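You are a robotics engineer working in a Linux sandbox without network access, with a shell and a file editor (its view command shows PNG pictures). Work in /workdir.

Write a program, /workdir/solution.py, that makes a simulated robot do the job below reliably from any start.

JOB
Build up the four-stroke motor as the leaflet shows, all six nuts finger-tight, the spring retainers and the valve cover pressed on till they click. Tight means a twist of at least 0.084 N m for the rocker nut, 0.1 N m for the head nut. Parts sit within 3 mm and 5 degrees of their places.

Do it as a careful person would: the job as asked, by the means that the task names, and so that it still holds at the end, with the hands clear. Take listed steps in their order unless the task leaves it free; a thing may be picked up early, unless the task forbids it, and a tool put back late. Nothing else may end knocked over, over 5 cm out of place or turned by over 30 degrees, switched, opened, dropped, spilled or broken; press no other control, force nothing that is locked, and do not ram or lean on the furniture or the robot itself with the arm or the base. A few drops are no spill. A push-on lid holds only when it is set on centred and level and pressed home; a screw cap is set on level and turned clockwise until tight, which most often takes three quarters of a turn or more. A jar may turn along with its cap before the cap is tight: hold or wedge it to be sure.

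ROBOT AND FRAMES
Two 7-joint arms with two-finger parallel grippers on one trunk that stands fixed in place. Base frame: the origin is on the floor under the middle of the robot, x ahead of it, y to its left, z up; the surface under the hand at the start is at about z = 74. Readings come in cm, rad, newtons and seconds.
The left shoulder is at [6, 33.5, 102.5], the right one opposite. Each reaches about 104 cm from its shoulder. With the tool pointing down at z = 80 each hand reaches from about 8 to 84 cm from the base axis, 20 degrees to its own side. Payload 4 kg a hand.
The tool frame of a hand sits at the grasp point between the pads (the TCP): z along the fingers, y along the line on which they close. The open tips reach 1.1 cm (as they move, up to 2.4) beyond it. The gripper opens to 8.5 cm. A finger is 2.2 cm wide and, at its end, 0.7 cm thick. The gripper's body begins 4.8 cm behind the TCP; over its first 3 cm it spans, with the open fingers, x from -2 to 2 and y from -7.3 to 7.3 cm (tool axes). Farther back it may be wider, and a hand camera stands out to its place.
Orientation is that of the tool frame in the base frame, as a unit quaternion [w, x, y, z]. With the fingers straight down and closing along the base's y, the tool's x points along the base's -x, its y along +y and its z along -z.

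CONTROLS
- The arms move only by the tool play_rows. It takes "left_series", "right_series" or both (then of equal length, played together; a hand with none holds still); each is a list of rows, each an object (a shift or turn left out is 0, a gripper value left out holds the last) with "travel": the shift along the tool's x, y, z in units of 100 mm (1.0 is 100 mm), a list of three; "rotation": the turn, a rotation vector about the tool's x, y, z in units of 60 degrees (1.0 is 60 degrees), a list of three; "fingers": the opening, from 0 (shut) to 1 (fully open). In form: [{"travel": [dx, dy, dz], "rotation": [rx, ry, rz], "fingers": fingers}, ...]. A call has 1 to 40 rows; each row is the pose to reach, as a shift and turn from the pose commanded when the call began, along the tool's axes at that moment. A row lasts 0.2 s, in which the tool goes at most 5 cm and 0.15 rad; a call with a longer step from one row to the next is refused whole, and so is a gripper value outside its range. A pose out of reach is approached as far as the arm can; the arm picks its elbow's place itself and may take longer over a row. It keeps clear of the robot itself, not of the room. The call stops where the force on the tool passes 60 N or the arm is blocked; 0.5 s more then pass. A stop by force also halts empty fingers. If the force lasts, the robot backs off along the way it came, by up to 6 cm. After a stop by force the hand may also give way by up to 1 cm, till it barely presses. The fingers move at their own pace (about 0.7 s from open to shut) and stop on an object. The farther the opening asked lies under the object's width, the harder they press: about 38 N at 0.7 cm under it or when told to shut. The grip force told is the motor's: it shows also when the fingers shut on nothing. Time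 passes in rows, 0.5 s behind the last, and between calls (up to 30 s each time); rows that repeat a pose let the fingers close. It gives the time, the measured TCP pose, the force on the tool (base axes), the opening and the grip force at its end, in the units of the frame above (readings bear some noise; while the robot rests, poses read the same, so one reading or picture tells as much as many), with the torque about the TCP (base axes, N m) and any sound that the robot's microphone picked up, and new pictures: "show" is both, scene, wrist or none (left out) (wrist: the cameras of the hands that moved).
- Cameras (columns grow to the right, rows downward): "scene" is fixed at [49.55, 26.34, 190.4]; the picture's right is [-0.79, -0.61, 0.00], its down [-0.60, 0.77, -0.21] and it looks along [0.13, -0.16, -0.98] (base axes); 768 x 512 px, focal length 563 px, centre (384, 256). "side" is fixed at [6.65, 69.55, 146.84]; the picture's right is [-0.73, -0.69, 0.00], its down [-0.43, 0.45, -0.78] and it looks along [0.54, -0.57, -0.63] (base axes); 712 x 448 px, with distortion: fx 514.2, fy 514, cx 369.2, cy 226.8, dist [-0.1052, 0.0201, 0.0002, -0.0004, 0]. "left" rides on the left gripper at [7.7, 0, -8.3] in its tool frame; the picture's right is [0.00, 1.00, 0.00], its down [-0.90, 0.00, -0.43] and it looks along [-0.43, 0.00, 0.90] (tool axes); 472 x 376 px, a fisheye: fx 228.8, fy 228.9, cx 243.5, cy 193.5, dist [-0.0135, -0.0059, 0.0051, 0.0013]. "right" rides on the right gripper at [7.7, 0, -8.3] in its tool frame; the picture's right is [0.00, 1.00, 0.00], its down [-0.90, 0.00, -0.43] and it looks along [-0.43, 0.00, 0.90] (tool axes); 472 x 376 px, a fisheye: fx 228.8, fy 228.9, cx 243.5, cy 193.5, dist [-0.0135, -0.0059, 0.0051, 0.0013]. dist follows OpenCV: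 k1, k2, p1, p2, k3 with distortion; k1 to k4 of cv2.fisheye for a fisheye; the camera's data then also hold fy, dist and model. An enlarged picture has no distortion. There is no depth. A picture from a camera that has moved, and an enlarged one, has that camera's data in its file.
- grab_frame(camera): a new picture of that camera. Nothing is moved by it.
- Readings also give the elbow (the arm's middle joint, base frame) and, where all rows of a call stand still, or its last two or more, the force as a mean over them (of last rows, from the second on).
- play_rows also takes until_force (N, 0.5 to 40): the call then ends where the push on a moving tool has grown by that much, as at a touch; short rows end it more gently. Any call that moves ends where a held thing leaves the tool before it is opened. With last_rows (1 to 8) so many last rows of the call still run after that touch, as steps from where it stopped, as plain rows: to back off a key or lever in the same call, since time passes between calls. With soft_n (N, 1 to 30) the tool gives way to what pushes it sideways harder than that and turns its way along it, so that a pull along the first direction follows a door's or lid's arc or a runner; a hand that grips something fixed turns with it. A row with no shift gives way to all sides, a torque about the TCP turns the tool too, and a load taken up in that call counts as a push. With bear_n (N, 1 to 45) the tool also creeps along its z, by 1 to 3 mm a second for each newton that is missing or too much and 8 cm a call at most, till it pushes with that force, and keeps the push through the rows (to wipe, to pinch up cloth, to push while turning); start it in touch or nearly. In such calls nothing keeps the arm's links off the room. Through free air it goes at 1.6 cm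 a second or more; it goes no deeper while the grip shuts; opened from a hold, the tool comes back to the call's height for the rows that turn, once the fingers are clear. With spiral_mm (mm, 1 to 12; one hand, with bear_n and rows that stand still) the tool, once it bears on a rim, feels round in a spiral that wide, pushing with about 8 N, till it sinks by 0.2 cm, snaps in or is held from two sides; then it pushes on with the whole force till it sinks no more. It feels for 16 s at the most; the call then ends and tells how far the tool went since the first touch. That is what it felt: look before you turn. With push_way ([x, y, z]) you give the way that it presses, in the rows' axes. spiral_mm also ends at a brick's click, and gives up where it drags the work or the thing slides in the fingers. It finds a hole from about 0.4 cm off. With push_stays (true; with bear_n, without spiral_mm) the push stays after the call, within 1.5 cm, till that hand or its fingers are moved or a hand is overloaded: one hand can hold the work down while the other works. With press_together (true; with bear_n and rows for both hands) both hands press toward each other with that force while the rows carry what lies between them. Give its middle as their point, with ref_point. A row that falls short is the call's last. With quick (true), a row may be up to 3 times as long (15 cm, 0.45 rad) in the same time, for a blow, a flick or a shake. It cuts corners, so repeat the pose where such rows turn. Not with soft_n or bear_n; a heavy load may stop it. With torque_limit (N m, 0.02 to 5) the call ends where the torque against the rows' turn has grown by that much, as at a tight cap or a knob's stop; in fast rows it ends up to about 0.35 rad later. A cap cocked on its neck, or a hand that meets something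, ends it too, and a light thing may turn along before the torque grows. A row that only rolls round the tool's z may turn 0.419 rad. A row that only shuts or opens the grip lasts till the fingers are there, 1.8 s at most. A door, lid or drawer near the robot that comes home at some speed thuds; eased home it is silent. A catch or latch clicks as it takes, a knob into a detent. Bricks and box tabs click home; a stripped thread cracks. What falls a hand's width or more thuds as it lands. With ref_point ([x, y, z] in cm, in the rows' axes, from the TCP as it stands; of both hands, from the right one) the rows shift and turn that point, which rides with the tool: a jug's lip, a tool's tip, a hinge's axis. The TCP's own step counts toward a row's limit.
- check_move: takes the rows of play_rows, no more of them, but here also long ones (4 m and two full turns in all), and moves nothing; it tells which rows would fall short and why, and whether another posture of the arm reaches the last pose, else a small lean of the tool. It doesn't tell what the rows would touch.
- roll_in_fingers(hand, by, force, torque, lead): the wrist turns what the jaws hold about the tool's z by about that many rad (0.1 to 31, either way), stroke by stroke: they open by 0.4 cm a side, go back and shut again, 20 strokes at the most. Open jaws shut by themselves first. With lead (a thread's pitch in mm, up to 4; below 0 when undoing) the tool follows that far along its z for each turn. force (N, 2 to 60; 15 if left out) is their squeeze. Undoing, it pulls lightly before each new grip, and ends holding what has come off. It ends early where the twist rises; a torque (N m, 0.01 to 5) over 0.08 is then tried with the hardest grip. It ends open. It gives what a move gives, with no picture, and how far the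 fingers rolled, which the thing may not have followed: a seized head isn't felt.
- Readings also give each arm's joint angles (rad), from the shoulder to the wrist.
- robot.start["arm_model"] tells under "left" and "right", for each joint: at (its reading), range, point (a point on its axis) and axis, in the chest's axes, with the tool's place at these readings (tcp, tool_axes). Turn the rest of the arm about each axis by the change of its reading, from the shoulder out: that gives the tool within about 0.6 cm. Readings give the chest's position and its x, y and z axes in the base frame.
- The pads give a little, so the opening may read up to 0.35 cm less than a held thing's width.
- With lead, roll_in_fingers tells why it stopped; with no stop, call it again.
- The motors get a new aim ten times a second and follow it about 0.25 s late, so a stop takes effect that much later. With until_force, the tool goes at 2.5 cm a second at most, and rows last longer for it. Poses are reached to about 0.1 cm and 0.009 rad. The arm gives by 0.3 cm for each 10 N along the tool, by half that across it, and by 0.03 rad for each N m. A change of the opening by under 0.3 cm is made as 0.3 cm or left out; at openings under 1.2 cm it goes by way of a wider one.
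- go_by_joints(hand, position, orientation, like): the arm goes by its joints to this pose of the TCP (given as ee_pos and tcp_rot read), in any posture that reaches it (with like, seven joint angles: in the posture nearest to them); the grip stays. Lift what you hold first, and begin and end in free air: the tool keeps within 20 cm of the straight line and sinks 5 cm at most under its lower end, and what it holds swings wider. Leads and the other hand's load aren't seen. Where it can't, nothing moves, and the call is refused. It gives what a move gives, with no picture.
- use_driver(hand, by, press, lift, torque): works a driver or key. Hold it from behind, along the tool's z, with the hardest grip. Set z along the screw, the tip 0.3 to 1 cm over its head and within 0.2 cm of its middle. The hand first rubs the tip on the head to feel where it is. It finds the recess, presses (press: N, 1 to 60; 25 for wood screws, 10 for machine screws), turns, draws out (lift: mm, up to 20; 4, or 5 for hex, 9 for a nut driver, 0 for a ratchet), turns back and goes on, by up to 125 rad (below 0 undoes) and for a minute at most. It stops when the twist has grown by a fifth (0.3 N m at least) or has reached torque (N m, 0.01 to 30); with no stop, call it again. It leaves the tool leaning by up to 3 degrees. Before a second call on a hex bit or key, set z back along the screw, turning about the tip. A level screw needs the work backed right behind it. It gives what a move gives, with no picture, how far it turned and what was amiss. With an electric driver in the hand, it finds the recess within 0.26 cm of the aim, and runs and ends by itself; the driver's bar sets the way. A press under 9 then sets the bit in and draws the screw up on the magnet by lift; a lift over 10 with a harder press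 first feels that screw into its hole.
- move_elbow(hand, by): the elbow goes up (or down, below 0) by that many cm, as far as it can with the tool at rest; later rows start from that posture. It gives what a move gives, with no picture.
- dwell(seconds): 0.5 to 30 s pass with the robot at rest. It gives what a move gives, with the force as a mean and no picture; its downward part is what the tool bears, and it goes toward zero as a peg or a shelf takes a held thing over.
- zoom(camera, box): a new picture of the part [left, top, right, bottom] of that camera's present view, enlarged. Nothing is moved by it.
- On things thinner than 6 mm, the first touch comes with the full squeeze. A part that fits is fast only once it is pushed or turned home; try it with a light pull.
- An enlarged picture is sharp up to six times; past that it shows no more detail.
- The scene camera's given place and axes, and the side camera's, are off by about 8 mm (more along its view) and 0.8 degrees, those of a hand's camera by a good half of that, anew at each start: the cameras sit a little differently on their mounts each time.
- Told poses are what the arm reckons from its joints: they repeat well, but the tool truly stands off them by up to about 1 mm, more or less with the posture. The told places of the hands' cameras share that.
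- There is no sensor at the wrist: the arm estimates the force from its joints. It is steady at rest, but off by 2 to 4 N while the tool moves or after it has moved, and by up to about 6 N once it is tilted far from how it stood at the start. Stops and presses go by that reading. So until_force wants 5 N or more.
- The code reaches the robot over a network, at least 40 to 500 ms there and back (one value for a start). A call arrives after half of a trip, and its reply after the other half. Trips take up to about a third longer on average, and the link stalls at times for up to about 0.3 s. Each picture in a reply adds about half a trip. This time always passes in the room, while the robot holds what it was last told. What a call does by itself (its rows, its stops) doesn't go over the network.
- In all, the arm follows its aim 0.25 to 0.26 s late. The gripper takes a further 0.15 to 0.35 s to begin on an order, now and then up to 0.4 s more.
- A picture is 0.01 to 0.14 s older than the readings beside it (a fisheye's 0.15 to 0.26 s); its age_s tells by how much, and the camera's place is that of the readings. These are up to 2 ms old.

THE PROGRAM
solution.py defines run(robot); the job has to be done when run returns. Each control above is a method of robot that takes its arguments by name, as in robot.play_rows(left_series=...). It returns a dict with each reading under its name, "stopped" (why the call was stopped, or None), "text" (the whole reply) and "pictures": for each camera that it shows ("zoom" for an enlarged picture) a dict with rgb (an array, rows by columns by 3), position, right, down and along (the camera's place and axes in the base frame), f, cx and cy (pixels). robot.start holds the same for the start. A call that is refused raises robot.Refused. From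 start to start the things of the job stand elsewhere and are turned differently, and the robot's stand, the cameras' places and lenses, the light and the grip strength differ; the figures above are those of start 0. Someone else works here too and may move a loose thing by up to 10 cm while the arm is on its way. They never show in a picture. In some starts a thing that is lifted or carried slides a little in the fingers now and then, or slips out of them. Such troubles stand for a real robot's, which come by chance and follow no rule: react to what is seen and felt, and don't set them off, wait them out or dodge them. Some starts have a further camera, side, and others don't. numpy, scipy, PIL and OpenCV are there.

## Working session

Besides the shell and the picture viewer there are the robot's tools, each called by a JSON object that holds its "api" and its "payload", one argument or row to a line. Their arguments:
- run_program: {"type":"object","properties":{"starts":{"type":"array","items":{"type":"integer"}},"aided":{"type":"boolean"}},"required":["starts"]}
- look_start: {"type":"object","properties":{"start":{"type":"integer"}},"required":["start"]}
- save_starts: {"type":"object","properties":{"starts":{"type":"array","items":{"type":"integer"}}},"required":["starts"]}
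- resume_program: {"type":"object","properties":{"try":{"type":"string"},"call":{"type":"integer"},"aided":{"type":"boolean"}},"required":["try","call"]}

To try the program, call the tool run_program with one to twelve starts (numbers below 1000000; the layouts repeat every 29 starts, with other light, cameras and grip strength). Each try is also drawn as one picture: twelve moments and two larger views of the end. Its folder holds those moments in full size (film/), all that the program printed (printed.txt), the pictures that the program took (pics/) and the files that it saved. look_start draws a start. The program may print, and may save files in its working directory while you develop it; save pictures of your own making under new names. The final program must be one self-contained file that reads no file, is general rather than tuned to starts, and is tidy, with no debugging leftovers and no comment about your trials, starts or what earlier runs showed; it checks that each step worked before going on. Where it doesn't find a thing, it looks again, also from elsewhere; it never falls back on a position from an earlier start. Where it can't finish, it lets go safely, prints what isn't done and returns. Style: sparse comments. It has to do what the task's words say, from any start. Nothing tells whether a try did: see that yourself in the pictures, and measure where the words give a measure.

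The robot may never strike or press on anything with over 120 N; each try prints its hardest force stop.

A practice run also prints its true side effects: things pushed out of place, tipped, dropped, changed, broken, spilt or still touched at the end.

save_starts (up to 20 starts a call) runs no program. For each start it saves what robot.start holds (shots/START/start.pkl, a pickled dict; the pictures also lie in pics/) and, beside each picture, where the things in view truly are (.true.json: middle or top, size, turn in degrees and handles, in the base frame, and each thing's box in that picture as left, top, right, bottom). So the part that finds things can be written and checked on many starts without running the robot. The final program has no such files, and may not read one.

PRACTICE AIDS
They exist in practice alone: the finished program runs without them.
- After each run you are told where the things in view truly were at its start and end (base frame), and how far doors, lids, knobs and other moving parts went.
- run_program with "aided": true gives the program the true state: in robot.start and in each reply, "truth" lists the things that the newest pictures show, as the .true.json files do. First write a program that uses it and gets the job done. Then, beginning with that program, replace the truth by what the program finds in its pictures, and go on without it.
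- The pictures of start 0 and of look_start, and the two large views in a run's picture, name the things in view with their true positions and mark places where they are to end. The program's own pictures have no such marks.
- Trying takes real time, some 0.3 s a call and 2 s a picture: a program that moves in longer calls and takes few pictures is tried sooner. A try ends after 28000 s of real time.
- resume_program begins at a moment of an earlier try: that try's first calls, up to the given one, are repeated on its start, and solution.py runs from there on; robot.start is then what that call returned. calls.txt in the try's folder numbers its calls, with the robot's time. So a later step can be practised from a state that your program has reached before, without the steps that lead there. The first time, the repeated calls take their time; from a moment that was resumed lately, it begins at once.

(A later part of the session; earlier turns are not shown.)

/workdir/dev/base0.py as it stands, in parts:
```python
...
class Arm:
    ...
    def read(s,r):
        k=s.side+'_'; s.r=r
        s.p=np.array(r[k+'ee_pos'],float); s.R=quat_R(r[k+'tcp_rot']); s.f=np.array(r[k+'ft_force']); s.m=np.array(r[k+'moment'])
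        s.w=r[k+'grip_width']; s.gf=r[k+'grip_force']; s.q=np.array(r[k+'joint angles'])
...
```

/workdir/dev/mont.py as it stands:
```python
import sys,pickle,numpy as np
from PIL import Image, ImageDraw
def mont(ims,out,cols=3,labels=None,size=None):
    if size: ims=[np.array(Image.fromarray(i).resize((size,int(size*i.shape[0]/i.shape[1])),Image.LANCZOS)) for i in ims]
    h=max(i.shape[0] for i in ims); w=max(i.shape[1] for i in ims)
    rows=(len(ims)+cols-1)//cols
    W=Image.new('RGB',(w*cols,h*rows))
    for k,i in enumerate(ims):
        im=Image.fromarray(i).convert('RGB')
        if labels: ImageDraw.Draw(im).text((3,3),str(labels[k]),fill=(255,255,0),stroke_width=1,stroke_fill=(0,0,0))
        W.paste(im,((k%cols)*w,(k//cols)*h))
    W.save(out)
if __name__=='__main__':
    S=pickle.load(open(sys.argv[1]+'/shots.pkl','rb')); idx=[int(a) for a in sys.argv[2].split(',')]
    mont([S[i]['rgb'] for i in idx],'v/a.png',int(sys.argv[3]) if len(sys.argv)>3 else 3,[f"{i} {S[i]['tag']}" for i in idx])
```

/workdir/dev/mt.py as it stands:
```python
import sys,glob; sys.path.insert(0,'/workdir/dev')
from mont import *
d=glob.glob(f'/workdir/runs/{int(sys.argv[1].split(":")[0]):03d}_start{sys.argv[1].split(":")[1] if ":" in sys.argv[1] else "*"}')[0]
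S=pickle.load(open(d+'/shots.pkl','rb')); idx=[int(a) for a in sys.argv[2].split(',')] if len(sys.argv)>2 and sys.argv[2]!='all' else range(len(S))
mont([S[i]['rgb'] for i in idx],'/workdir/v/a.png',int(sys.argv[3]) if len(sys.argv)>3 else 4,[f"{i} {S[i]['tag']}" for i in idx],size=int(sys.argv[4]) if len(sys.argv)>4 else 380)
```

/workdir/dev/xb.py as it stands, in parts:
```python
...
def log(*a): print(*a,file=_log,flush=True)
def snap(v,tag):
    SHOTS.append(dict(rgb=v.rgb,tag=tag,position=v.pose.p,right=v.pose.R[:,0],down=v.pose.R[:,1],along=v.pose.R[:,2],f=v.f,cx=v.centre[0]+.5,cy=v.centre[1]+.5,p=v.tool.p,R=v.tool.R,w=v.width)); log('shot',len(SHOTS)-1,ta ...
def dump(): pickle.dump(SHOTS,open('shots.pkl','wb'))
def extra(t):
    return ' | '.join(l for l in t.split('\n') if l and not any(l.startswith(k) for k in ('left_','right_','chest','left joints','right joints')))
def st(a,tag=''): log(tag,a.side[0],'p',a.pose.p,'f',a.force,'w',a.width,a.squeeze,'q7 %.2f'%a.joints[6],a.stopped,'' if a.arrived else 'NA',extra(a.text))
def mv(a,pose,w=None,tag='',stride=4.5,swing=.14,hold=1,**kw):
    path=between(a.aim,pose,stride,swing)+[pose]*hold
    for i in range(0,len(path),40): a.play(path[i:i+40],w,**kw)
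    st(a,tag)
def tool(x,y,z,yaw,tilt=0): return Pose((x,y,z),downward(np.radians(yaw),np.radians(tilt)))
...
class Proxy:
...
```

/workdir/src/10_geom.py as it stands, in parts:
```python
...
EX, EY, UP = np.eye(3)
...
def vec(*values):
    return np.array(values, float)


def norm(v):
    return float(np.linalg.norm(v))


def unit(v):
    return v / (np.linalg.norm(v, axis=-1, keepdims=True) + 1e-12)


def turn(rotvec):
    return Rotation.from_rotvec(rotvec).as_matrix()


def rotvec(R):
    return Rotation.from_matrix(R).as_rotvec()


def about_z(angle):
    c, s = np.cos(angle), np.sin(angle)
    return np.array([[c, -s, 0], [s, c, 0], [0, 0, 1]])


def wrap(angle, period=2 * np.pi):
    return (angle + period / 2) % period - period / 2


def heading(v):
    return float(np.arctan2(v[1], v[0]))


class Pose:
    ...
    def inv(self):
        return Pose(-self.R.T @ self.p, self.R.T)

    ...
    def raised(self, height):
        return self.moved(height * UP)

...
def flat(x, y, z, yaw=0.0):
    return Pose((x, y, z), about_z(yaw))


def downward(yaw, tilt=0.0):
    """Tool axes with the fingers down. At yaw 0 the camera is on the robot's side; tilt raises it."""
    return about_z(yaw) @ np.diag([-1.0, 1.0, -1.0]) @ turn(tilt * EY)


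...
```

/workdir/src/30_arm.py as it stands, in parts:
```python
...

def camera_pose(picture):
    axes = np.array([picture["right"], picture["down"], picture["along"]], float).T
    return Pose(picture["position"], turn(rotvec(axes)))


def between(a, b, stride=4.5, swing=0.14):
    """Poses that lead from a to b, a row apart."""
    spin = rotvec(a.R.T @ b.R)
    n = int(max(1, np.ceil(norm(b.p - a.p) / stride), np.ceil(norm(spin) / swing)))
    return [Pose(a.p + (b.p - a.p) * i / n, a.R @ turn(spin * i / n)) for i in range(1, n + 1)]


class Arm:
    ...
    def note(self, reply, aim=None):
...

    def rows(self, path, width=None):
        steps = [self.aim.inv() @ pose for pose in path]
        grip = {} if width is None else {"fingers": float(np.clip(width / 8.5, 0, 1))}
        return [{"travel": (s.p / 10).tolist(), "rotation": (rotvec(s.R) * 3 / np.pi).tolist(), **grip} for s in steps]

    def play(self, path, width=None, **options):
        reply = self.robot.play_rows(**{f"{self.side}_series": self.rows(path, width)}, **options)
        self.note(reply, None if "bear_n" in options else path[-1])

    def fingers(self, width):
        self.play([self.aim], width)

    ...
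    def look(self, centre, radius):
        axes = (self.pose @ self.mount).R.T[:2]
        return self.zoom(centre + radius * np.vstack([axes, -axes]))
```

```bash
cd /workdir && cut -c1-200 runs/010_start0/log.txt | grep -v ^shot; python3 dev/mt.py 10 all 4
```

```text
 l p [72.78 30.76 94.03] f [0.7 0.6 0.6] w 3.88 17.4 q7 1.28 None  time_s: 35.8
 l p [65.28  7.14 90.66] f [ 0.5 -0.4  0.4] w 3.88 16.4 q7 1.08 None  time_s: 38.5
 l p [65.27  7.06 89.09] f [ 0.5 -0.3  0.7] w 3.88 17.5 q7 1.07 None  time_s: 40.5
down l p [65.25  7.09 85.47] f [0.9 0.  1.7] w 3.88 17.2 q7 1.07 stopped in row 15 (left hand): the force on the tool changed by as much as was asked; the commanded pose now lies on the row's line, as
 l p [65.25  7.09 85.47] f [ 0.9 -0.2  1.2] w 4.56 0.0 q7 1.07 None  time_s: 45.5
 l p [65.25  7.08 95.48] f [-0.7 -0.8 -0.1] w 4.56 0.0 q7 1.08 None  time_s: 47.0
 l p [49.52 23.63 92.96] f [-0.1 -0.6  0. ] w 4.16 0.1 q7 1.36 None  time_s: 49.1
 l p [49.55 23.62 79.56] f [1.3 0.2 2.1] w 4.16 0.1 q7 1.29 None  time_s: 55.4
grip l p [49.57 23.62 79.59] f [1.2 0.5 4. ] w 2.8 37.5 q7 1.30 None  time_s: 57.4
 l p [49.59 23.57 82.62] f [ 1.5  0.9 -4.4] w 2.8 38.2 q7 1.31 None  time_s: 58.7
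 l p [49.54 23.58 82.55] f [ 0.8  1.2 -4.1] w 2.8 38.2 q7 1.31 None NA time_s: 59.9
 l p [49.52 23.68 96.57] f [ 0.9 -2.6 -4.1] w 2.8 37.6 q7 1.38 None  time_s: 61.6
 l p [59.9  10.08 96.06] f [ 0.7  1.1 -4.3] w 2.8 37.9 q7 3.06 None NA time_s: 66.7 | left hand out of reach, approached as far as the arm can: row 19 (row 19: joint 6, 7 at its end (1 is at the shoul
 l p [59.87 10.17 96.02] f [ 1.1 -0.9 -5.1] w 2.8 38.3 q7 3.06 None NA time_s: 67.7 | left hand out of reach, approached as far as the arm can: row 1 (row 1: joint 6, 7 at its end (1 is at the shoulde
down l p [59.74 10.02 95.7 ] f [ 1.3 -1.3 -2.9] w 2.8 37.8 q7 3.06 None NA time_s: 68.8 | left hand out of reach, approached as far as the arm can: row 2 (row 2: joint 6, 7 at its end (1 is at the sho
```

View /workdir/v/a.png

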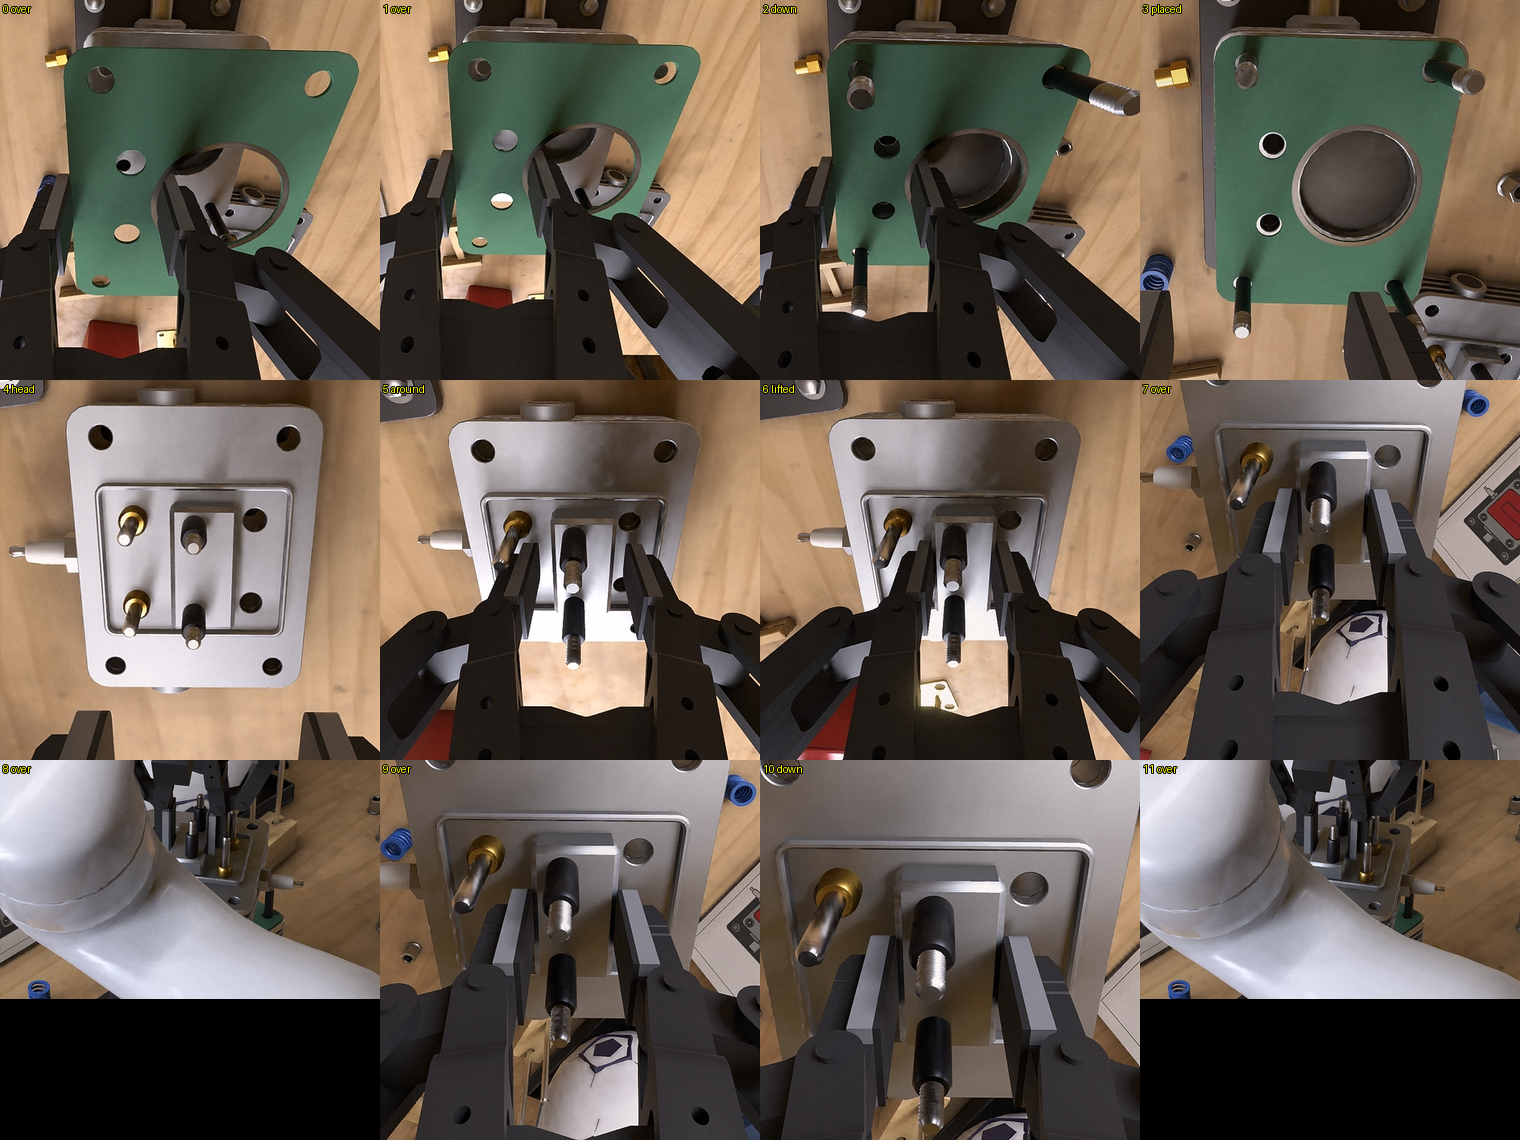

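```bash
cd /workdir && python3 - <<'E'
import re
s=open('src/30_arm.py').read()
s=s.replace('''    def rows(self, path, width=None):''','''    def posture(self, pose):
        """With the elbow up: the shoulder's distance from the wrist, and the wrist's bend and roll."""
        z = pose.R[:, 2]
        out = pose.p - HAND * z - self.shoulder
        span = norm(out)
        along = min((UPPER ** 2 - FORE ** 2 + span ** 2) / (2 * span), UPPER - 0.1)
        elbow = out * along / span + unit(UP - out * out[2] / span ** 2) * np.sqrt(UPPER ** 2 - along ** 2)
        forearm = unit(out - elbow)
        hinge = unit(np.cross(UP, out))
        bend = np.cross(forearm, z)
        roll = np.arctan2(bend @ pose.R[:, 0], -bend @ pose.R[:, 1])
        return span, np.arccos(forearm @ z) * np.sign(bend @ hinge), roll

    def route(self, a, b):
        """Poses from a to b; the hand turns the way round that the wrist allows."""
        def lean(pose):
            axis = np.cross(-UP, pose.R[:, 2])
            return unit(axis) * np.arctan2(norm(axis), -pose.R[2, 2])

        def yaw(pose):
            plain = heading(-(turn(lean(pose)).T @ pose.R)[:, 0])
            rough = np.pi + heading(pose.p - self.shoulder) - self.posture(pose)[2]
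            return rough + wrap(plain - rough)

        (lean_a, lean_b), (yaw_a, yaw_b) = map(lean, (a, b)), map(yaw, (a, b))
        if norm(rotvec(a.R.T @ b.R)) < 0.25 and norm(a.p - b.p) < 10:
            return between(a, b)
        n = int(np.ceil(max(norm(b.p - a.p) / 4.5, np.hypot(norm(lean_b - lean_a), yaw_b - yaw_a) / 0.13)))
        return [Pose(a.p + t * (b.p - a.p), turn(lean_a + t * (lean_b - lean_a)) @ downward(yaw_a + t * (yaw_b - yaw_a)))
                for t in np.arange(1, n + 1) / n]

    def rows(self, path, width=None):''')
s=s.replace('''def camera_pose''','''UPPER, FORE, HAND = 42.1, 31.4, 31.0


def camera_pose''')
open('src/30_arm.py','w').write(s)
s=open('dev/xb.py').read()
s=s.replace("path=between(a.aim,pose,stride,swing)+[pose]*hold","path=(between(a.aim,pose,stride,swing) if stride<4.5 else a.route(a.aim,pose))+[pose]*hold")
s=s.replace("'q7 %.2f'%a.joints[6],a.stopped,","'q67',a.joints[5:],np.array(a.posture(a.pose)),(a.stopped or '')[:18],")
open('dev/xb.py','w').write(s)
E
grep -n "play_rows\|dwell" runs/010_start0/calls.txt | tail -7
cat > dev/e7.py <<'E'
def run(robot):
    robot=Proxy(robot); L=Arm(robot,'left')
    B=flat(62.0,6.95,83.2,np.radians(-89.7))
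    try:
        H=flat(51.6,23.4,77,np.radians(83))@Pose((0,1.7,0)); c=H((0,.35,0))
        held=Pose((49.57,23.62,79.59),tool(0,0,0,83).R).inv()@H
        T=B.raised(3.2)@held.inv()
        mv(L,T.raised(7)); snap(L.look(B.p+9*UP,8),'over')
        mv(L,T.raised(4.4),stride=1); snap(L.look(B.p+7*UP,8),'over')
        mv(L,T.raised(-.3),stride=.3,until_force=10,tag='down'); snap(L.look(B.p+3*UP,8),'down')
        if L.pose.p[2]>T.p[2]+1:
            L.play([L.aim]*2,bear_n=15,spiral_mm=4); st(L,'spiral'); snap(L.look(B.p+3*UP,8),'down')
        log(T.p)
    finally: dump()
E
cat src/10_geom.py src/20_view.py src/30_arm.py dev/xb.py dev/e7.py > solution.py
```

```text
41:41 57.4 s play_rows
42:42 58.7 s play_rows
43:43 59.9 s dwell
45:45 61.6 s play_rows
46:46 66.7 s play_rows
49:49 67.7 s play_rows
51:51 68.8 s play_rows
```

{"api": "resume_program", "payload": {
  "try": "runs/010_start0",
  "call": 45
}}

```text
start 0: the program ran to its end; ended at 90 s after 13 calls; force stops 0; side effects: te head is still touched; picture: runs/011_start0/film.png
truly, at the start (base frame, cm): head gasket middle [69.7, 30.0, 75.7], turned -77.0 degrees; cylinder head middle [51.6, 23.4, 77.7], turned 83.0 degrees; guide plate middle [55.1, 46.3, 74.8], turned -82.0 degrees; push rod middle [71.9, -12.5, 80.1], turned -82.0 degrees; blue valve spring middle [71.9, 16.7, 75.2], turned 153.0 degrees; rocker arm middle [85.6, -32.7, 74.6], turned 66.0 degrees; push rod middle [72.5, -17.4, 80.1], turned -82.0 degrees; blue valve spring middle [50.5, -3.0, 75.2], turned -116.0 degrees; rocker arm middle [68.3, -5.7, 74.6], turned 33.0 degrees; head nut middle [48.4, 9.9, 74.8], turned -88.0 degrees; head nut middle [69.5, -31.4, 74.8], turned -179.0 degrees; head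 nut middle [56.2, -14.4, 74.8], turned -137.0 degrees; head nut middle [65.5, -27.4, 74.8], turned -33.0 degrees; spring retainer middle [59.9, -4.7, 74.4], turned -122.0 degrees; spring retainer middle [43.6, -25.6, 74.4], turned 135.0 degrees; rocker nut middle [70.2, 3.5, 74.6], turned 12.0 degrees
truly, at the end (base frame, cm): head gasket middle [62.0, 7.0, 83.3], turned -90.0 degrees; cylinder head middle [58.2, 9.1, 90.9], turned -55.0 degrees; guide plate middle [55.1, 46.3, 74.8], turned -82.0 degrees; push rod middle [71.9, -12.5, 80.1], turned -82.0 degrees; blue valve spring middle [71.9, 16.7, 75.2], turned 153.0 degrees; rocker arm middle [85.6, -32.7, 74.6], turned 66.0 degrees; push rod middle [72.5, -17.4, 80.1], turned -82.0 degrees; blue valve spring middle [50.5, -3.0, 75.2], turned -116.0 degrees; rocker arm middle [68.3, -5.7, 74.6], turned 33.0 degrees; head nut middle [48.4, 9.9, 74.8], turned -88.0 degrees; head nut middle [69.5, -31.4, 74.8], turned -179.0 degrees; head nut middle [56.2, -14.4, 74.8], turned -137.0 degrees; head nut middle [65.5, -27.4, 74.8], turned -33.0 degrees; spring retainer middle [59.9, -4.7, 74.4], turned -122.0 degrees; spring retainer middle [43.6, -25.6, 74.4], turned 135.0 degrees; rocker nut middle [40.1, -10.8, 74.6], turned -146.0 degrees
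```

```bash
cd /workdir && cut -c1-500 runs/011_start0/log.txt | grep -v ^shot; tail -2 runs/011_start0/calls.txt
```

```text
 l p [59.97 10.09 96.1 ] f [ 0.  -0.4 -4.1] w 2.8 37.8 q67 [2.042 3.053] [63.726  1.353  2.557]  NA time_s: 68.6 | left hand out of reach, approached as far as the arm can: row 20 (row 20: joint 6, 7 at its end (1 is at the shoulder); short by 0.5 cm and 0.07 rad)
 l p [59.93 10.18 96.03] f [ 1.  -0.4 -4.7] w 2.8 37.7 q67 [2.04  3.051] [63.633  1.349  2.556]  NA time_s: 69.4 | left hand out of reach, approached as far as the arm can: row 1 (row 1: joint 6, 7 at its end (1 is at the shoulder); short by 1.0 cm and 0.122 rad)
down l p [59.86 10.11 95.74] f [ 2.8  0.4 -4.8] w 2.8 37.8 q67 [2.054 3.058] [63.488  1.341  2.542]  NA time_s: 70.5 | left hand out of reach, approached as far as the arm can: row 2 (row 2: joint 6, 7 at its end (1 is at the shoulder); short by 0.4 cm and 0.035 rad)
spiral l p [59.94 10.28 92.74] f [1.  2.7 2.5] w 2.8 37.8 q67 [1.967 2.995] [62.628  1.275  2.597]  NA time_s: 89.4 | the left tool went since the first touch: [0.06, 0.27, -0.15]
[62.342  6.981 88.99 ]
57 89.4 s play_rows
58 89.5 s zoom
```

```bash
cd /workdir && sed -i 's/roll = np.arctan2(bend @ pose.R\[:, 0\], -bend/roll = np.arctan2(-bend @ pose.R[:, 0], -bend/' src/30_arm.py && cat src/10_geom.py src/20_view.py src/30_arm.py dev/xb.py dev/e7.py > solution.py
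```

```text
(no output)
```

{"api": "resume_program", "payload": {
  "try": "runs/010_start0",
  "call": 45
}}

```text
start 0: the program ran to its end; ended at 75 s after 11 calls; force stops 0; side effects: te head is still touched; picture: runs/012_start0/film.png
truly, at the start (base frame, cm): head gasket middle [69.7, 30.0, 75.7], turned -77.0 degrees; cylinder head middle [51.6, 23.4, 77.7], turned 83.0 degrees; guide plate middle [55.1, 46.3, 74.8], turned -82.0 degrees; push rod middle [71.9, -12.5, 80.1], turned -82.0 degrees; blue valve spring middle [71.9, 16.7, 75.2], turned 153.0 degrees; rocker arm middle [85.6, -32.7, 74.6], turned 66.0 degrees; push rod middle [72.5, -17.4, 80.1], turned -82.0 degrees; blue valve spring middle [50.5, -3.0, 75.2], turned -116.0 degrees; rocker arm middle [68.3, -5.7, 74.6], turned 33.0 degrees; head nut middle [48.4, 9.9, 74.8], turned -88.0 degrees; head nut middle [69.5, -31.4, 74.8], turned -179.0 degrees; head nut middle [56.2, -14.4, 74.8], turned -137.0 degrees; head nut middle [65.5, -27.4, 74.8], turned -33.0 degrees; spring retainer middle [59.9, -4.7, 74.4], turned -122.0 degrees; spring retainer middle [43.6, -25.6, 74.4], turned 135.0 degrees; rocker nut middle [70.2, 3.5, 74.6], turned 12.0 degrees
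truly, at the end (base frame, cm): head gasket middle [62.1, 7.1, 83.3], turned -90.0 degrees; cylinder head middle [60.3, 6.9, 87.1], turned -89.0 degrees; guide plate middle [55.1, 46.3, 74.8], turned -82.0 degrees; push rod middle [71.9, -12.5, 80.1], turned -82.0 degrees; blue valve spring middle [71.9, 16.7, 75.2], turned 153.0 degrees; rocker arm middle [85.6, -32.7, 74.6], turned 66.0 degrees; push rod middle [72.5, -17.4, 80.1], turned -82.0 degrees; blue valve spring middle [50.5, -3.0, 75.2], turned -116.0 degrees; rocker arm middle [68.3, -5.7, 74.6], turned 33.0 degrees; head nut middle [48.4, 9.9, 74.8], turned -88.0 degrees; head nut middle [69.5, -31.4, 74.8], turned -179.0 degrees; head nut middle [56.2, -14.4, 74.8], turned -137.0 degrees; head nut middle [65.5, -27.4, 74.8], turned -33.0 degrees; spring retainer middle [59.9, -4.7, 74.4], turned -122.0 degrees; spring retainer middle [43.6, -25.6, 74.4], turned 135.0 degrees; rocker nut middle [40.1, -10.8, 74.6], turned -146.0 degrees
```

```bash
cd /workdir && cut -c1-300 runs/012_start0/log.txt | grep -v ^shot; tail -2 runs/012_start0/calls.txt
```

```text
 l p [62.43  6.87 96.05] f [ 1.8 -1.2 -5.2] w 2.8 37.8 q67 [ 1.475 -1.827] [67.049  1.452 -2.014]   time_s: 69.0
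 l p [62.39  6.89 93.46] f [ 2.8  0.  -4.5] w 2.8 37.8 q67 [ 1.405 -1.824] [66.103  1.38  -2.022]   time_s: 70.5
down l p [62.43  6.97 88.95] f [-0.3  0.2 -0.8] w 2.8 37.8 q67 [ 1.299 -1.796] [64.746  1.265 -2.021]   time_s: 74.6
[62.342  6.981 88.99 ]
55 74.6 s play_rows
56 74.6 s zoom
```

```bash
cd /workdir && cat > dev/e8.py <<'E'
def run(robot):
    robot=Proxy(robot); L=Arm(robot,'left')
    B=flat(62.0,6.95,86.4,np.radians(-89.7))
    try:
        L.fingers(3.8); mv(L,L.aim.raised(9))
        mv(L,tool(48.48,9.88,95,182),2.6); mv(L,tool(48.48,9.88,80,182))
        mv(L,tool(48.48,9.88,77.1,182),stride=1,until_force=8); snap(L.look(vec(48.5,9.9,75),2.5),'nut')
        L.fingers(1.0); st(L,'grip'); snap(L.look(vec(48.5,9.9,75),2.5),'held'); z=L.pose.p[2]-74
        mv(L,L.aim.raised(16)); S=B((-5.2,-3.8,0))
        T=tool(S[0],S[1],86.4+z,182); log(T.p)
        mv(L,T.raised(3)); mv(L,T.raised(1.3),stride=1); snap(L.look(S+UP,2.5),'over')
        mv(L,T.raised(-.1),stride=.1,until_force=5,tag='down'); snap(L.look(S+UP,2.5),'down')
        L.play([L.aim]*2,bear_n=8,spiral_mm=3); st(L,'spiral'); snap(L.look(S+UP,2.5),'spiral')
        for i in range(4):
            L.note(robot.roll_in_fingers(hand='left',by=6.3,lead=1.25,torque=.13)); st(L,'roll'); snap(L.look(S+UP,2.5),'roll')
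    finally: dump()
E
cat src/10_geom.py src/20_view.py src/30_arm.py dev/xb.py dev/e8.py > solution.py
```

```text
(no output)
```

{"api": "resume_program", "payload": {
  "try": "runs/012_start0",
  "call": 55
}}

```text
start 0: the program ran to its end; ended at 133 s after 29 calls; force stops 0; side effects: none; picture: runs/013_start0/film.png
truly, at the start (base frame, cm): head gasket middle [69.7, 30.0, 75.7], turned -77.0 degrees; cylinder head middle [51.6, 23.4, 77.7], turned 83.0 degrees; guide plate middle [55.1, 46.3, 74.8], turned -82.0 degrees; push rod middle [71.9, -12.5, 80.1], turned -82.0 degrees; blue valve spring middle [71.9, 16.7, 75.2], turned 153.0 degrees; rocker arm middle [85.6, -32.7, 74.6], turned 66.0 degrees; push rod middle [72.5, -17.4, 80.1], turned -82.0 degrees; blue valve spring middle [50.5, -3.0, 75.2], turned -116.0 degrees; rocker arm middle [68.3, -5.7, 74.6], turned 33.0 degrees; head nut middle [48.4, 9.9, 74.8], turned -88.0 degrees; head nut middle [69.5, -31.4, 74.8], turned -179.0 degrees; head nut middle [56.2, -14.4, 74.8], turned -137.0 degrees; head nut middle [65.5, -27.4, 74.8], turned -33.0 degrees; spring retainer middle [59.9, -4.7, 74.4], turned -122.0 degrees; spring retainer middle [43.6, -25.6, 74.4], turned 135.0 degrees; rocker nut middle [70.2, 3.5, 74.6], turned 12.0 degrees
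truly, at the end (base frame, cm): cylinder head middle [60.3, 6.9, 87.1], turned -89.0 degrees; guide plate middle [55.1, 46.3, 74.8], turned -82.0 degrees; push rod middle [71.9, -12.5, 80.1], turned -82.0 degrees; blue valve spring middle [71.9, 16.7, 75.2], turned 153.0 degrees; rocker arm middle [85.6, -32.7, 74.6], turned 66.0 degrees; push rod middle [72.5, -17.4, 80.1], turned -82.0 degrees; blue valve spring middle [50.5, -3.0, 75.2], turned -116.0 degrees; rocker arm middle [68.3, -5.7, 74.6], turned 33.0 degrees; head nut middle [58.2, 12.2, 87.9], turned -94.0 degrees; head nut middle [69.5, -31.4, 74.8], turned -179.0 degrees; head nut middle [56.2, -14.4, 74.8], turned -137.0 degrees; head nut middle [65.5, -27.4, 74.8], turned -33.0 degrees; spring retainer middle [59.9, -4.7, 74.4], turned -122.0 degrees; spring retainer middle [43.6, -25.6, 74.4], turned 135.0 degrees; rocker nut middle [40.1, -10.8, 74.6], turned -146.0 degrees; valve cover middle [65.0, 46.2, 77.7], turned -11.0 degrees
```

```bash
cd /workdir && cut -c1-420 runs/013_start0/log.txt | grep -v ^shot; tail -2 runs/013_start0/calls.txt; python3 dev/mt.py 13 all 5 320
```

```text
 l p [62.41  6.96 97.82] f [ 1.6 -1.2  1.4] w 3.84 0.1 q67 [ 1.522 -1.836] [67.62   1.498 -2.023]   time_s: 79.2
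 l p [48.45  9.89 94.91] f [-0.2 -0.6  1.5] w 2.56 0.1 q67 [ 1.119 -0.463] [53.843  1.121 -0.53 ]   time_s: 82.4
 l p [48.47  9.9  79.84] f [-0.4 -0.9  0. ] w 2.56 0.0 q67 [ 0.724 -0.436] [49.262  0.727 -0.528]   time_s: 84.0
 l p [48.5   9.88 77.99] f [1.2 0.8 0.8] w 2.56 0.0 q67 [ 0.672 -0.44 ] [48.805  0.672 -0.541] stopped in row 3 ( NA time_s: 85.8 | stopped in row 3 (left hand): the force on the tool changed by as much as was asked; the commanded pose now lies on the row's line, as far along as the tool got
grip l p [48.53  9.86 78.  ] f [0.9 2.3 4.1] w 1.0 1.4 q67 [ 0.679 -0.443] [48.957  0.679 -0.548]   time_s: 87.1
 l p [48.57  9.82 93.98] f [ 0.6 -0.4  0.6] w 1.0 1.1 q67 [ 1.1   -0.471] [53.676  1.103 -0.539]   time_s: 88.7
[58.173 12.13  90.4  ]
 l p [58.26 12.11 93.24] f [ 0.2 -0.7  1.2] w 1.0 1.4 q67 [ 1.239 -0.349] [60.772  1.24  -0.416]   time_s: 90.1
 l p [58.26 12.07 91.58] f [ 0.7 -0.4  2.2] w 1.0 0.8 q67 [ 1.196 -0.347] [60.213  1.198 -0.417]   time_s: 91.5
down l p [58.26 12.08 91.13] f [ 0.9 -1.9  1.1] w 0.92 0.8 q67 [ 1.185 -0.347] [60.083  1.188 -0.418] stopped in row 10  NA time_s: 94.2 | stopped in row 10 (left hand): the force on the tool changed by as much as was asked; the commanded pose now lies on the row's line, as far along as the tool got
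spiral l p [57.96 11.82 91.12] f [ 0.7  2.1 10.4] w 0.92 0.0 q67 [ 1.168 -0.358] [59.697  1.171 -0.425]  NA time_s: 111.5 | the left tool went since the first touch: [-0.3, -0.26, 0.01]
roll l p [57.8  11.82 91.13] f [ 1.4 -0.6 -1.3] w 0.0 30.7 q67 [ 1.182 -0.309] [59.822  1.183 -0.367] the grip shut on n NA time_s: 126.3 | fingers rolled: 0.035 | strokes: 1 | stopped: the grip shut on nothing
roll l p [57.8  11.82 91.12] f [ 1.4 -0.6 -1.5] w 0.0 30.6 q67 [ 1.182 -0.309] [59.819  1.183 -0.367] the jaws are shut, NA time_s: 128.5 | fingers rolled: 0.0 | strokes: 0 | stopped: the jaws are shut, and hold nothing
roll l p [57.8  11.82 91.12] f [ 1.4 -0.7 -1.5] w 0.0 30.4 q67 [ 1.182 -0.309] [59.819  1.183 -0.367] the jaws are shut, NA time_s: 130.7 | fingers rolled: 0.0 | strokes: 0 | stopped: the jaws are shut, and hold nothing
roll l p [57.8  11.82 91.12] f [ 1.4 -0.7 -1.4] w 0.0 30.4 q67 [ 1.182 -0.309] [59.819  1.183 -0.367] the jaws are shut, NA time_s: 132.8 | fingers rolled: 0.0 | strokes: 0 | stopped: the jaws are shut, and hold nothing
83 132.8 s roll_in_fingers
84 132.9 s zoom
```

View /workdir/v/a.png

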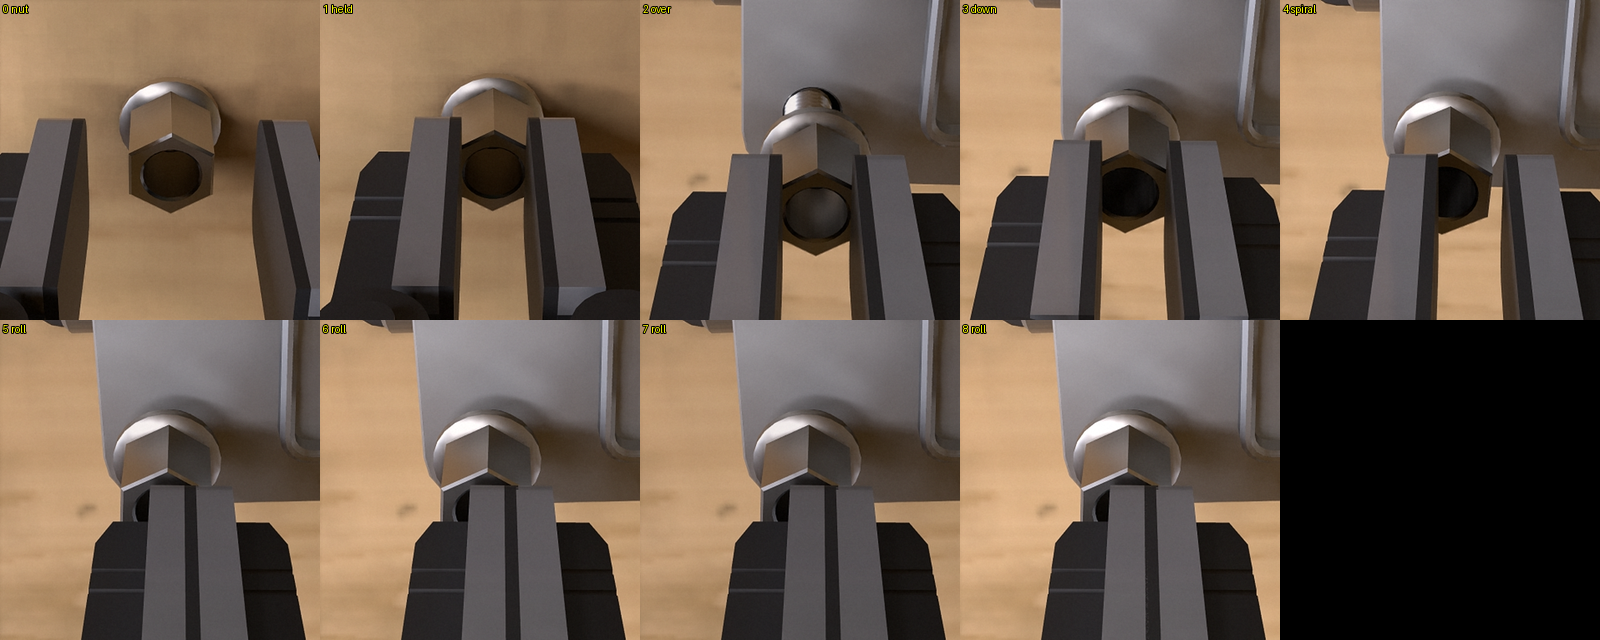

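```bash
cd /workdir && cat > dev/e9.py <<'E'
def run(robot):
    robot=Proxy(robot); L=Arm(robot,'left')
    try:
        S=vec(58.17,12.13,86.4)
        mv(L,L.aim.raised(1),2.4); mv(L,tool(S[0],S[1],92,178)); mv(L,tool(S[0],S[1],90.15,178),stride=1)
        snap(L.look(S+UP,2.5),'around')
        for i in range(5):
            t=time.time(); L.note(robot.roll_in_fingers(hand='left',by=6.3 if i else 2.0,lead=1.25,torque=.13)); st(L,'roll'); log(L.text.split('left_moment')[1][:30],time.time()-t, np.degrees(L.pose.yaw)); snap(L.look(S+UP,2.5),'roll')
    finally: dump()
E
cat src/10_geom.py src/20_view.py src/30_arm.py dev/xb.py dev/e9.py > solution.py
```

```text
(no output)
```

{"api": "resume_program", "payload": {
  "try": "runs/013_start0",
  "call": 83
}}

```text
start 0: the program ran to its end; ended at 276 s after 19 calls; force stops 0; side effects: none; picture: runs/014_start0/film.png
truly, at the start (base frame, cm): head gasket middle [69.7, 30.0, 75.7], turned -77.0 degrees; cylinder head middle [51.6, 23.4, 77.7], turned 83.0 degrees; guide plate middle [55.1, 46.3, 74.8], turned -82.0 degrees; push rod middle [71.9, -12.5, 80.1], turned -82.0 degrees; blue valve spring middle [71.9, 16.7, 75.2], turned 153.0 degrees; rocker arm middle [85.6, -32.7, 74.6], turned 66.0 degrees; push rod middle [72.5, -17.4, 80.1], turned -82.0 degrees; blue valve spring middle [50.5, -3.0, 75.2], turned -116.0 degrees; rocker arm middle [68.3, -5.7, 74.6], turned 33.0 degrees; head nut middle [48.4, 9.9, 74.8], turned -88.0 degrees; head nut middle [69.5, -31.4, 74.8], turned -179.0 degrees; head nut middle [56.2, -14.4, 74.8], turned -137.0 degrees; head nut middle [65.5, -27.4, 74.8], turned -33.0 degrees; spring retainer middle [59.9, -4.7, 74.4], turned -122.0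 degrees; spring retainer middle [43.6, -25.6, 74.4], turned 135.0 degrees; rocker nut middle [70.2, 3.5, 74.6], turned 12.0 degrees
truly, at the end (base frame, cm): cylinder head middle [60.3, 6.9, 87.1], turned -89.0 degrees; guide plate middle [55.1, 46.3, 74.8], turned -82.0 degrees; push rod middle [71.9, -12.5, 80.1], turned -82.0 degrees; blue valve spring middle [71.9, 16.7, 75.2], turned 153.0 degrees; rocker arm middle [85.6, -32.7, 74.6], turned 66.0 degrees; push rod middle [72.5, -17.4, 80.1], turned -82.0 degrees; blue valve spring middle [50.5, -3.0, 75.2], turned -116.0 degrees; rocker arm middle [68.3, -5.7, 74.6], turned 33.0 degrees; head nut middle [58.2, 12.2, 87.4], turned 150.0 degrees; head nut middle [69.5, -31.4, 74.8], turned -179.0 degrees; head nut middle [56.2, -14.4, 74.8], turned -137.0 degrees; head nut middle [65.5, -27.4, 74.8], turned -33.0 degrees; spring retainer middle [59.9, -4.7, 74.4], turned -122.0 degrees; spring retainer middle [43.6, -25.6, 74.4], turned 135.0 degrees; rocker nut middle [70.2, 3.5, 74.6], turned 12.0 degrees; rocker nut middle [40.1, -10.8, 74.6], turned -146.0 degrees
```

```bash
cd /workdir && cut -c1-420 runs/014_start0/log.txt | grep -v ^shot; tail -2 runs/014_start0/calls.txt; python3 dev/mt.py 14 all 6 300
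```

```text
 l p [57.82 11.82 92.15] f [ 0.5 -0.4  0. ] w 2.4 0.0 q67 [ 1.208 -0.311] [60.182  1.21  -0.367]   time_s: 135.3
 l p [58.21 12.11 91.99] f [ 1.6 -1.1 -0.9] w 2.4 0.0 q67 [ 1.189 -0.304] [60.037  1.192 -0.364]   time_s: 136.3
 l p [58.16 12.19 90.12] f [ 1.  -1.   1.7] w 2.4 0.1 q67 [ 1.141 -0.302] [59.406  1.146 -0.362]   time_s: 137.4
roll l p [58.24 12.23 90.1 ] f [1.  1.  0.1] w 2.12 0.0 q67 [1.176 1.424] [59.495  1.149  1.645]  NA time_s: 145.9 | fingers rolled: 2.007 | strokes: 2
: [-0.1, -0.08, 0.05]
left_gri 8.651957035064697 -116.40212340783495
roll l p [58.23 12.21 89.92] f [ 1.  -1.1  0.9] w 2.0 0.1 q67 [1.173 1.442] [59.414  1.144  1.666]  NA time_s: 177.7 | fingers rolled: 6.301 | strokes: 4
: [0.05, 0.18, 0.1]
left_grip_ 29.422593116760254 -117.89593752597419
roll l p [58.19 12.17 89.8 ] f [0.8 0.5 1. ] w 2.0 0.1 q67 [1.164 1.443] [59.214  1.132  1.67 ]  NA time_s: 209.8 | fingers rolled: 6.301 | strokes: 4
: [-0.01, 0.04, 0.19]
left_gri 38.08834457397461 -118.56311016447509
roll l p [58.19 12.18 89.75] f [-0.1  0.7  0.5] w 2.0 0.0 q67 [1.162 1.456] [59.11   1.126  1.688]  NA time_s: 242.9 | fingers rolled: 6.301 | strokes: 4
: [-0.09, -0.04, 0.2]
left_gri 36.279797315597534 -119.58472681012051
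roll l p [58.17 12.1  89.58] f [-0.1 -1.8 -0.3] w 2.0 0.1 q67 [1.169 1.464] [59.301  1.135  1.694]  NA time_s: 275.4 | fingers rolled: 6.301 | strokes: 4
: [0.25, -0.19, 0.0]
left_grip 40.808560609817505 -120.41285302506877
101 275.4 s roll_in_fingers
102 275.5 s zoom
```

View /workdir/v/a.png

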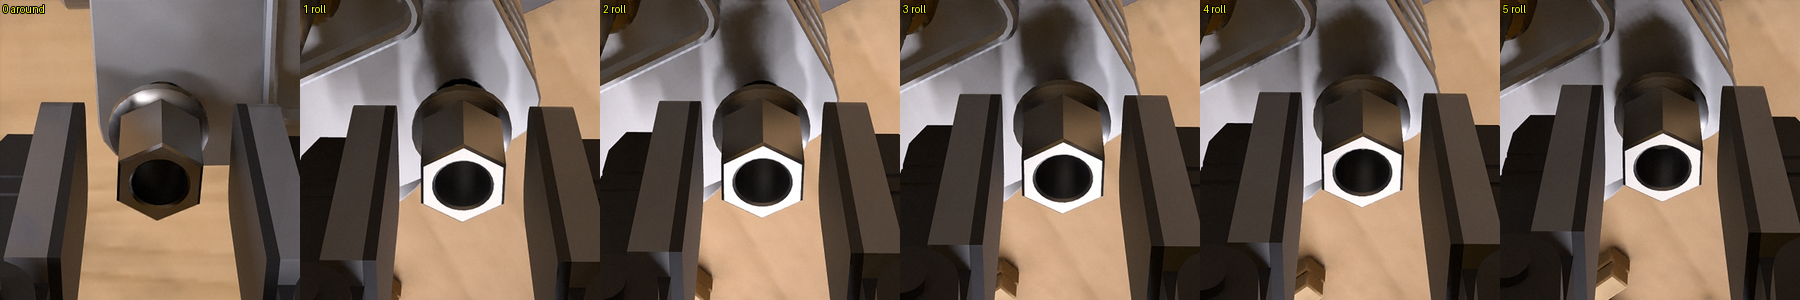

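```bash
cd /workdir
cat > dev/e10.py <<'E'
def mz(a): return a.text.split(a.side+'_moment')[1].split('\n')[0]
def run(robot):
    robot=Proxy(robot); L=Arm(robot,'left')
    try:
        S=vec(58.17,12.13,86.4)
        for i in range(2):
            t=time.time(); L.note(robot.roll_in_fingers(hand='left',by=12,lead=1.25,torque=.13)); st(L,'roll'); log(mz(L),time.time()-t, np.degrees(L.pose.yaw)); snap(L.look(S+UP,2.5),'roll')
        L.fingers(0); st(L,'shut'); log(mz(L), np.degrees(L.pose.yaw))
        for i in range(14):
            L.play([L.aim@Pose(R=about_z(.04))]*2); log(i,mz(L), np.degrees(L.pose.yaw),L.width,L.squeeze,extra(L.text))
        snap(L.look(S+UP,2.5),'forced')
        L.fingers(2.2); snap(L.look(S+UP,2.5),'forced'); log(mz(L))
    finally: dump()
E
cat src/10_geom.py src/20_view.py src/30_arm.py dev/xb.py dev/e10.py > solution.py
```

```text
(no output)
```

{"api": "resume_program", "payload": {
  "try": "runs/014_start0",
  "call": 101
}}

```text
start 0: the program ran to its end; ended at 360 s after 27 calls; force stops 0; side effects: none; picture: runs/015_start0/film.png
truly, at the start (base frame, cm): head gasket middle [69.7, 30.0, 75.7], turned -77.0 degrees; cylinder head middle [51.6, 23.4, 77.7], turned 83.0 degrees; guide plate middle [55.1, 46.3, 74.8], turned -82.0 degrees; push rod middle [71.9, -12.5, 80.1], turned -82.0 degrees; blue valve spring middle [71.9, 16.7, 75.2], turned 153.0 degrees; rocker arm middle [85.6, -32.7, 74.6], turned 66.0 degrees; push rod middle [72.5, -17.4, 80.1], turned -82.0 degrees; blue valve spring middle [50.5, -3.0, 75.2], turned -116.0 degrees; rocker arm middle [68.3, -5.7, 74.6], turned 33.0 degrees; head nut middle [48.4, 9.9, 74.8], turned -88.0 degrees; head nut middle [69.5, -31.4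, 74.8], turned -179.0 degrees; head nut middle [56.2, -14.4, 74.8], turned -137.0 degrees; head nut middle [65.5, -27.4, 74.8], turned -33.0 degrees; spring retainer middle [59.9, -4.7, 74.4], turned -122.0 degrees; spring retainer middle [43.6, -25.6, 74.4], turned 135.0 degrees; rocker nut middle [70.2, 3.5, 74.6], turned 12.0 degrees
truly, at the end (base frame, cm): cylinder head middle [60.3, 6.9, 87.1], turned -90.0 degrees; guide plate middle [55.1, 46.3, 74.8], turned -82.0 degrees; push rod middle [71.9, -12.5, 80.1], turned -82.0 degrees; blue valve spring middle [71.9, 16.7, 75.2], turned 153.0 degrees; rocker arm middle [85.6, -32.7, 74.6], turned 66.0 degrees; push rod middle [72.5, -17.4, 80.1], turned -82.0 degrees; blue valve spring middle [50.5, -3.0, 75.2], turned -116.0 degrees; rocker arm middle [68.3, -5.7, 74.6], turned 33.0 degrees; head nut middle [58.2, 12.2, 87.1], turned -117.0 degrees; head nut middle [69.5, -31.4, 74.8], turned -179.0 degrees; head nut middle [56.2, -14.4, 74.8], turned -137.0 degrees; head nut middle [65.5, -27.4, 74.8], turned -33.0 degrees; spring retainer middle [59.9, -4.7, 74.4], turned -122.0 degrees; spring retainer middle [43.6, -25.6, 74.4], turned 135.0 degrees; rocker nut middle [40.1, -10.8, 74.6], turned -146.0 degrees; valve cover middle [65.0, 46.2, 77.7], turned -11.0 degrees
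```

```bash
cd /workdir && cut -c1-420 runs/015_start0/log.txt | grep -v ^shot; tail -2 runs/015_start0/calls.txt; python3 dev/mt.py 15 all 6 300
```

```text
roll l p [58.22 12.17 89.31] f [ 0.5 -0.9  1.2] w 2.0 0.1 q67 [1.159 1.616] [58.946  1.112  1.873] the twist at the w NA time_s: 331.4 | fingers rolled: 10.332 | strokes: 6 | stopped: the twist at the wrist rose to the torque asked for
: [0.29, 0.04, 0.09] 70.04166054725647 -130.96983777777592
roll l p [58.23 12.18 89.32] f [-1.3  1.6  1. ] w 2.0 0.0 q67 [1.157 1.67 ] [58.892  1.109  1.933] the twist at the w NA time_s: 342.8 | fingers rolled: 0.035 | strokes: 2 | stopped: the twist at the wrist rose to the torque asked for
: [-0.11, -0.27, 0.09] 19.83097767829895 -134.46049606215914
shut l p [58.23 12.18 89.32] f [-1.4  1.5  1. ] w 1.28 37.6 q67 [1.157 1.67 ] [58.892  1.109  1.933]   time_s: 344.1
: [-0.12, -0.29, 0.07] -134.46049606215914
0 : [0.12, -0.26, 0.25] -136.46128386130655 1.32 37.9 time_s: 345.0
1 : [0.19, 0.14, 0.27] -138.67208085999994 1.32 38.4 time_s: 346.0
2 : [0.44, -0.03, 0.12] -140.846183389033 1.32 37.6 time_s: 347.0
3 : [0.21, -0.09, 0.2] -143.02132993055528 1.32 38.0 time_s: 347.9
4 : [-0.11, -0.05, 0.31] -145.45400011414884 1.32 37.5 time_s: 348.9
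5 : [0.12, 0.02, 0.26] -147.84534614312273 1.36 38.2 time_s: 349.9
6 : [-0.16, 0.07, 0.38] -149.87555971006412 1.36 37.6 time_s: 350.9
7 : [0.1, 0.04, 0.38] -152.23607047515327 1.36 37.6 time_s: 351.9
8 : [0.05, -0.3, 0.3] -154.5756888771863 1.4 37.6 time_s: 352.8
9 : [0.04, -0.08, 0.24] -157.04822031688497 1.4 37.6 time_s: 353.8
10 : [0.07, -0.16, 0.26] -159.14260667874473 1.44 37.6 time_s: 354.9
11 : [0.02, -0.01, 0.38] -161.47865500777797 1.44 37.7 time_s: 355.9
12 : [0.02, -0.17, 0.22] -163.56799543351661 1.44 37.9 time_s: 356.8
13 : [-0.16, -0.19, 0.19] -166.1147514287904 1.48 37.9 time_s: 357.8
: [-0.07, -0.16, 0.04]
127 359.6 s play_rows
128 359.6 s zoom
```

```bash
cd /workdir
cat > dev/e11.py <<'E'
def mz(a): return a.text.split(a.side+'_moment')[1].split('\n')[0]
def run(robot):
    robot=Proxy(robot); L=Arm(robot,'left')
    try:
        S=vec(58.17,12.13,86.4)
        mv(L,L.aim.raised(1),2.2); mv(L,tool(S[0],S[1],92,178)); mv(L,tool(S[0],S[1],90.15,178),stride=1)
        def spin(a,lead=0): 
            n=int(np.ceil(abs(a)/.41)); return [L.aim@Pose((0,0,lead*a*i/n/6.283),about_z(a*i/n)) for i in range(1,n+1)]
        total=0
        for i in range(10):
            back=np.floor((L.joints[6]+2.75)/1.0472)*1.0472
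            L.play([L.aim]+spin(-back),2.2); st(L,'back')
            a=min(2.75-L.joints[6],5.236); q=L.joints[6]
            try: L.play([L.aim]+spin(a,.125),1.1,torque_limit=.15)
            except robot.Refused as e: log('refused',e); L.play([L.aim]+spin(a),1.1,torque_limit=.15)
            total+=L.joints[6]-q; st(L,'fwd'); log(total,mz(L))
            if L.width>1.38: break
        snap(L.look(S+UP,2.5),'forced')
        t=time.time(); L.note(robot.roll_in_fingers(hand='left',by=6,lead=1.25,torque=.15)); st(L,'roll')
    finally: dump()
E
cat src/10_geom.py src/20_view.py src/30_arm.py dev/xb.py dev/e11.py > solution.py
```

```text
(no output)
```

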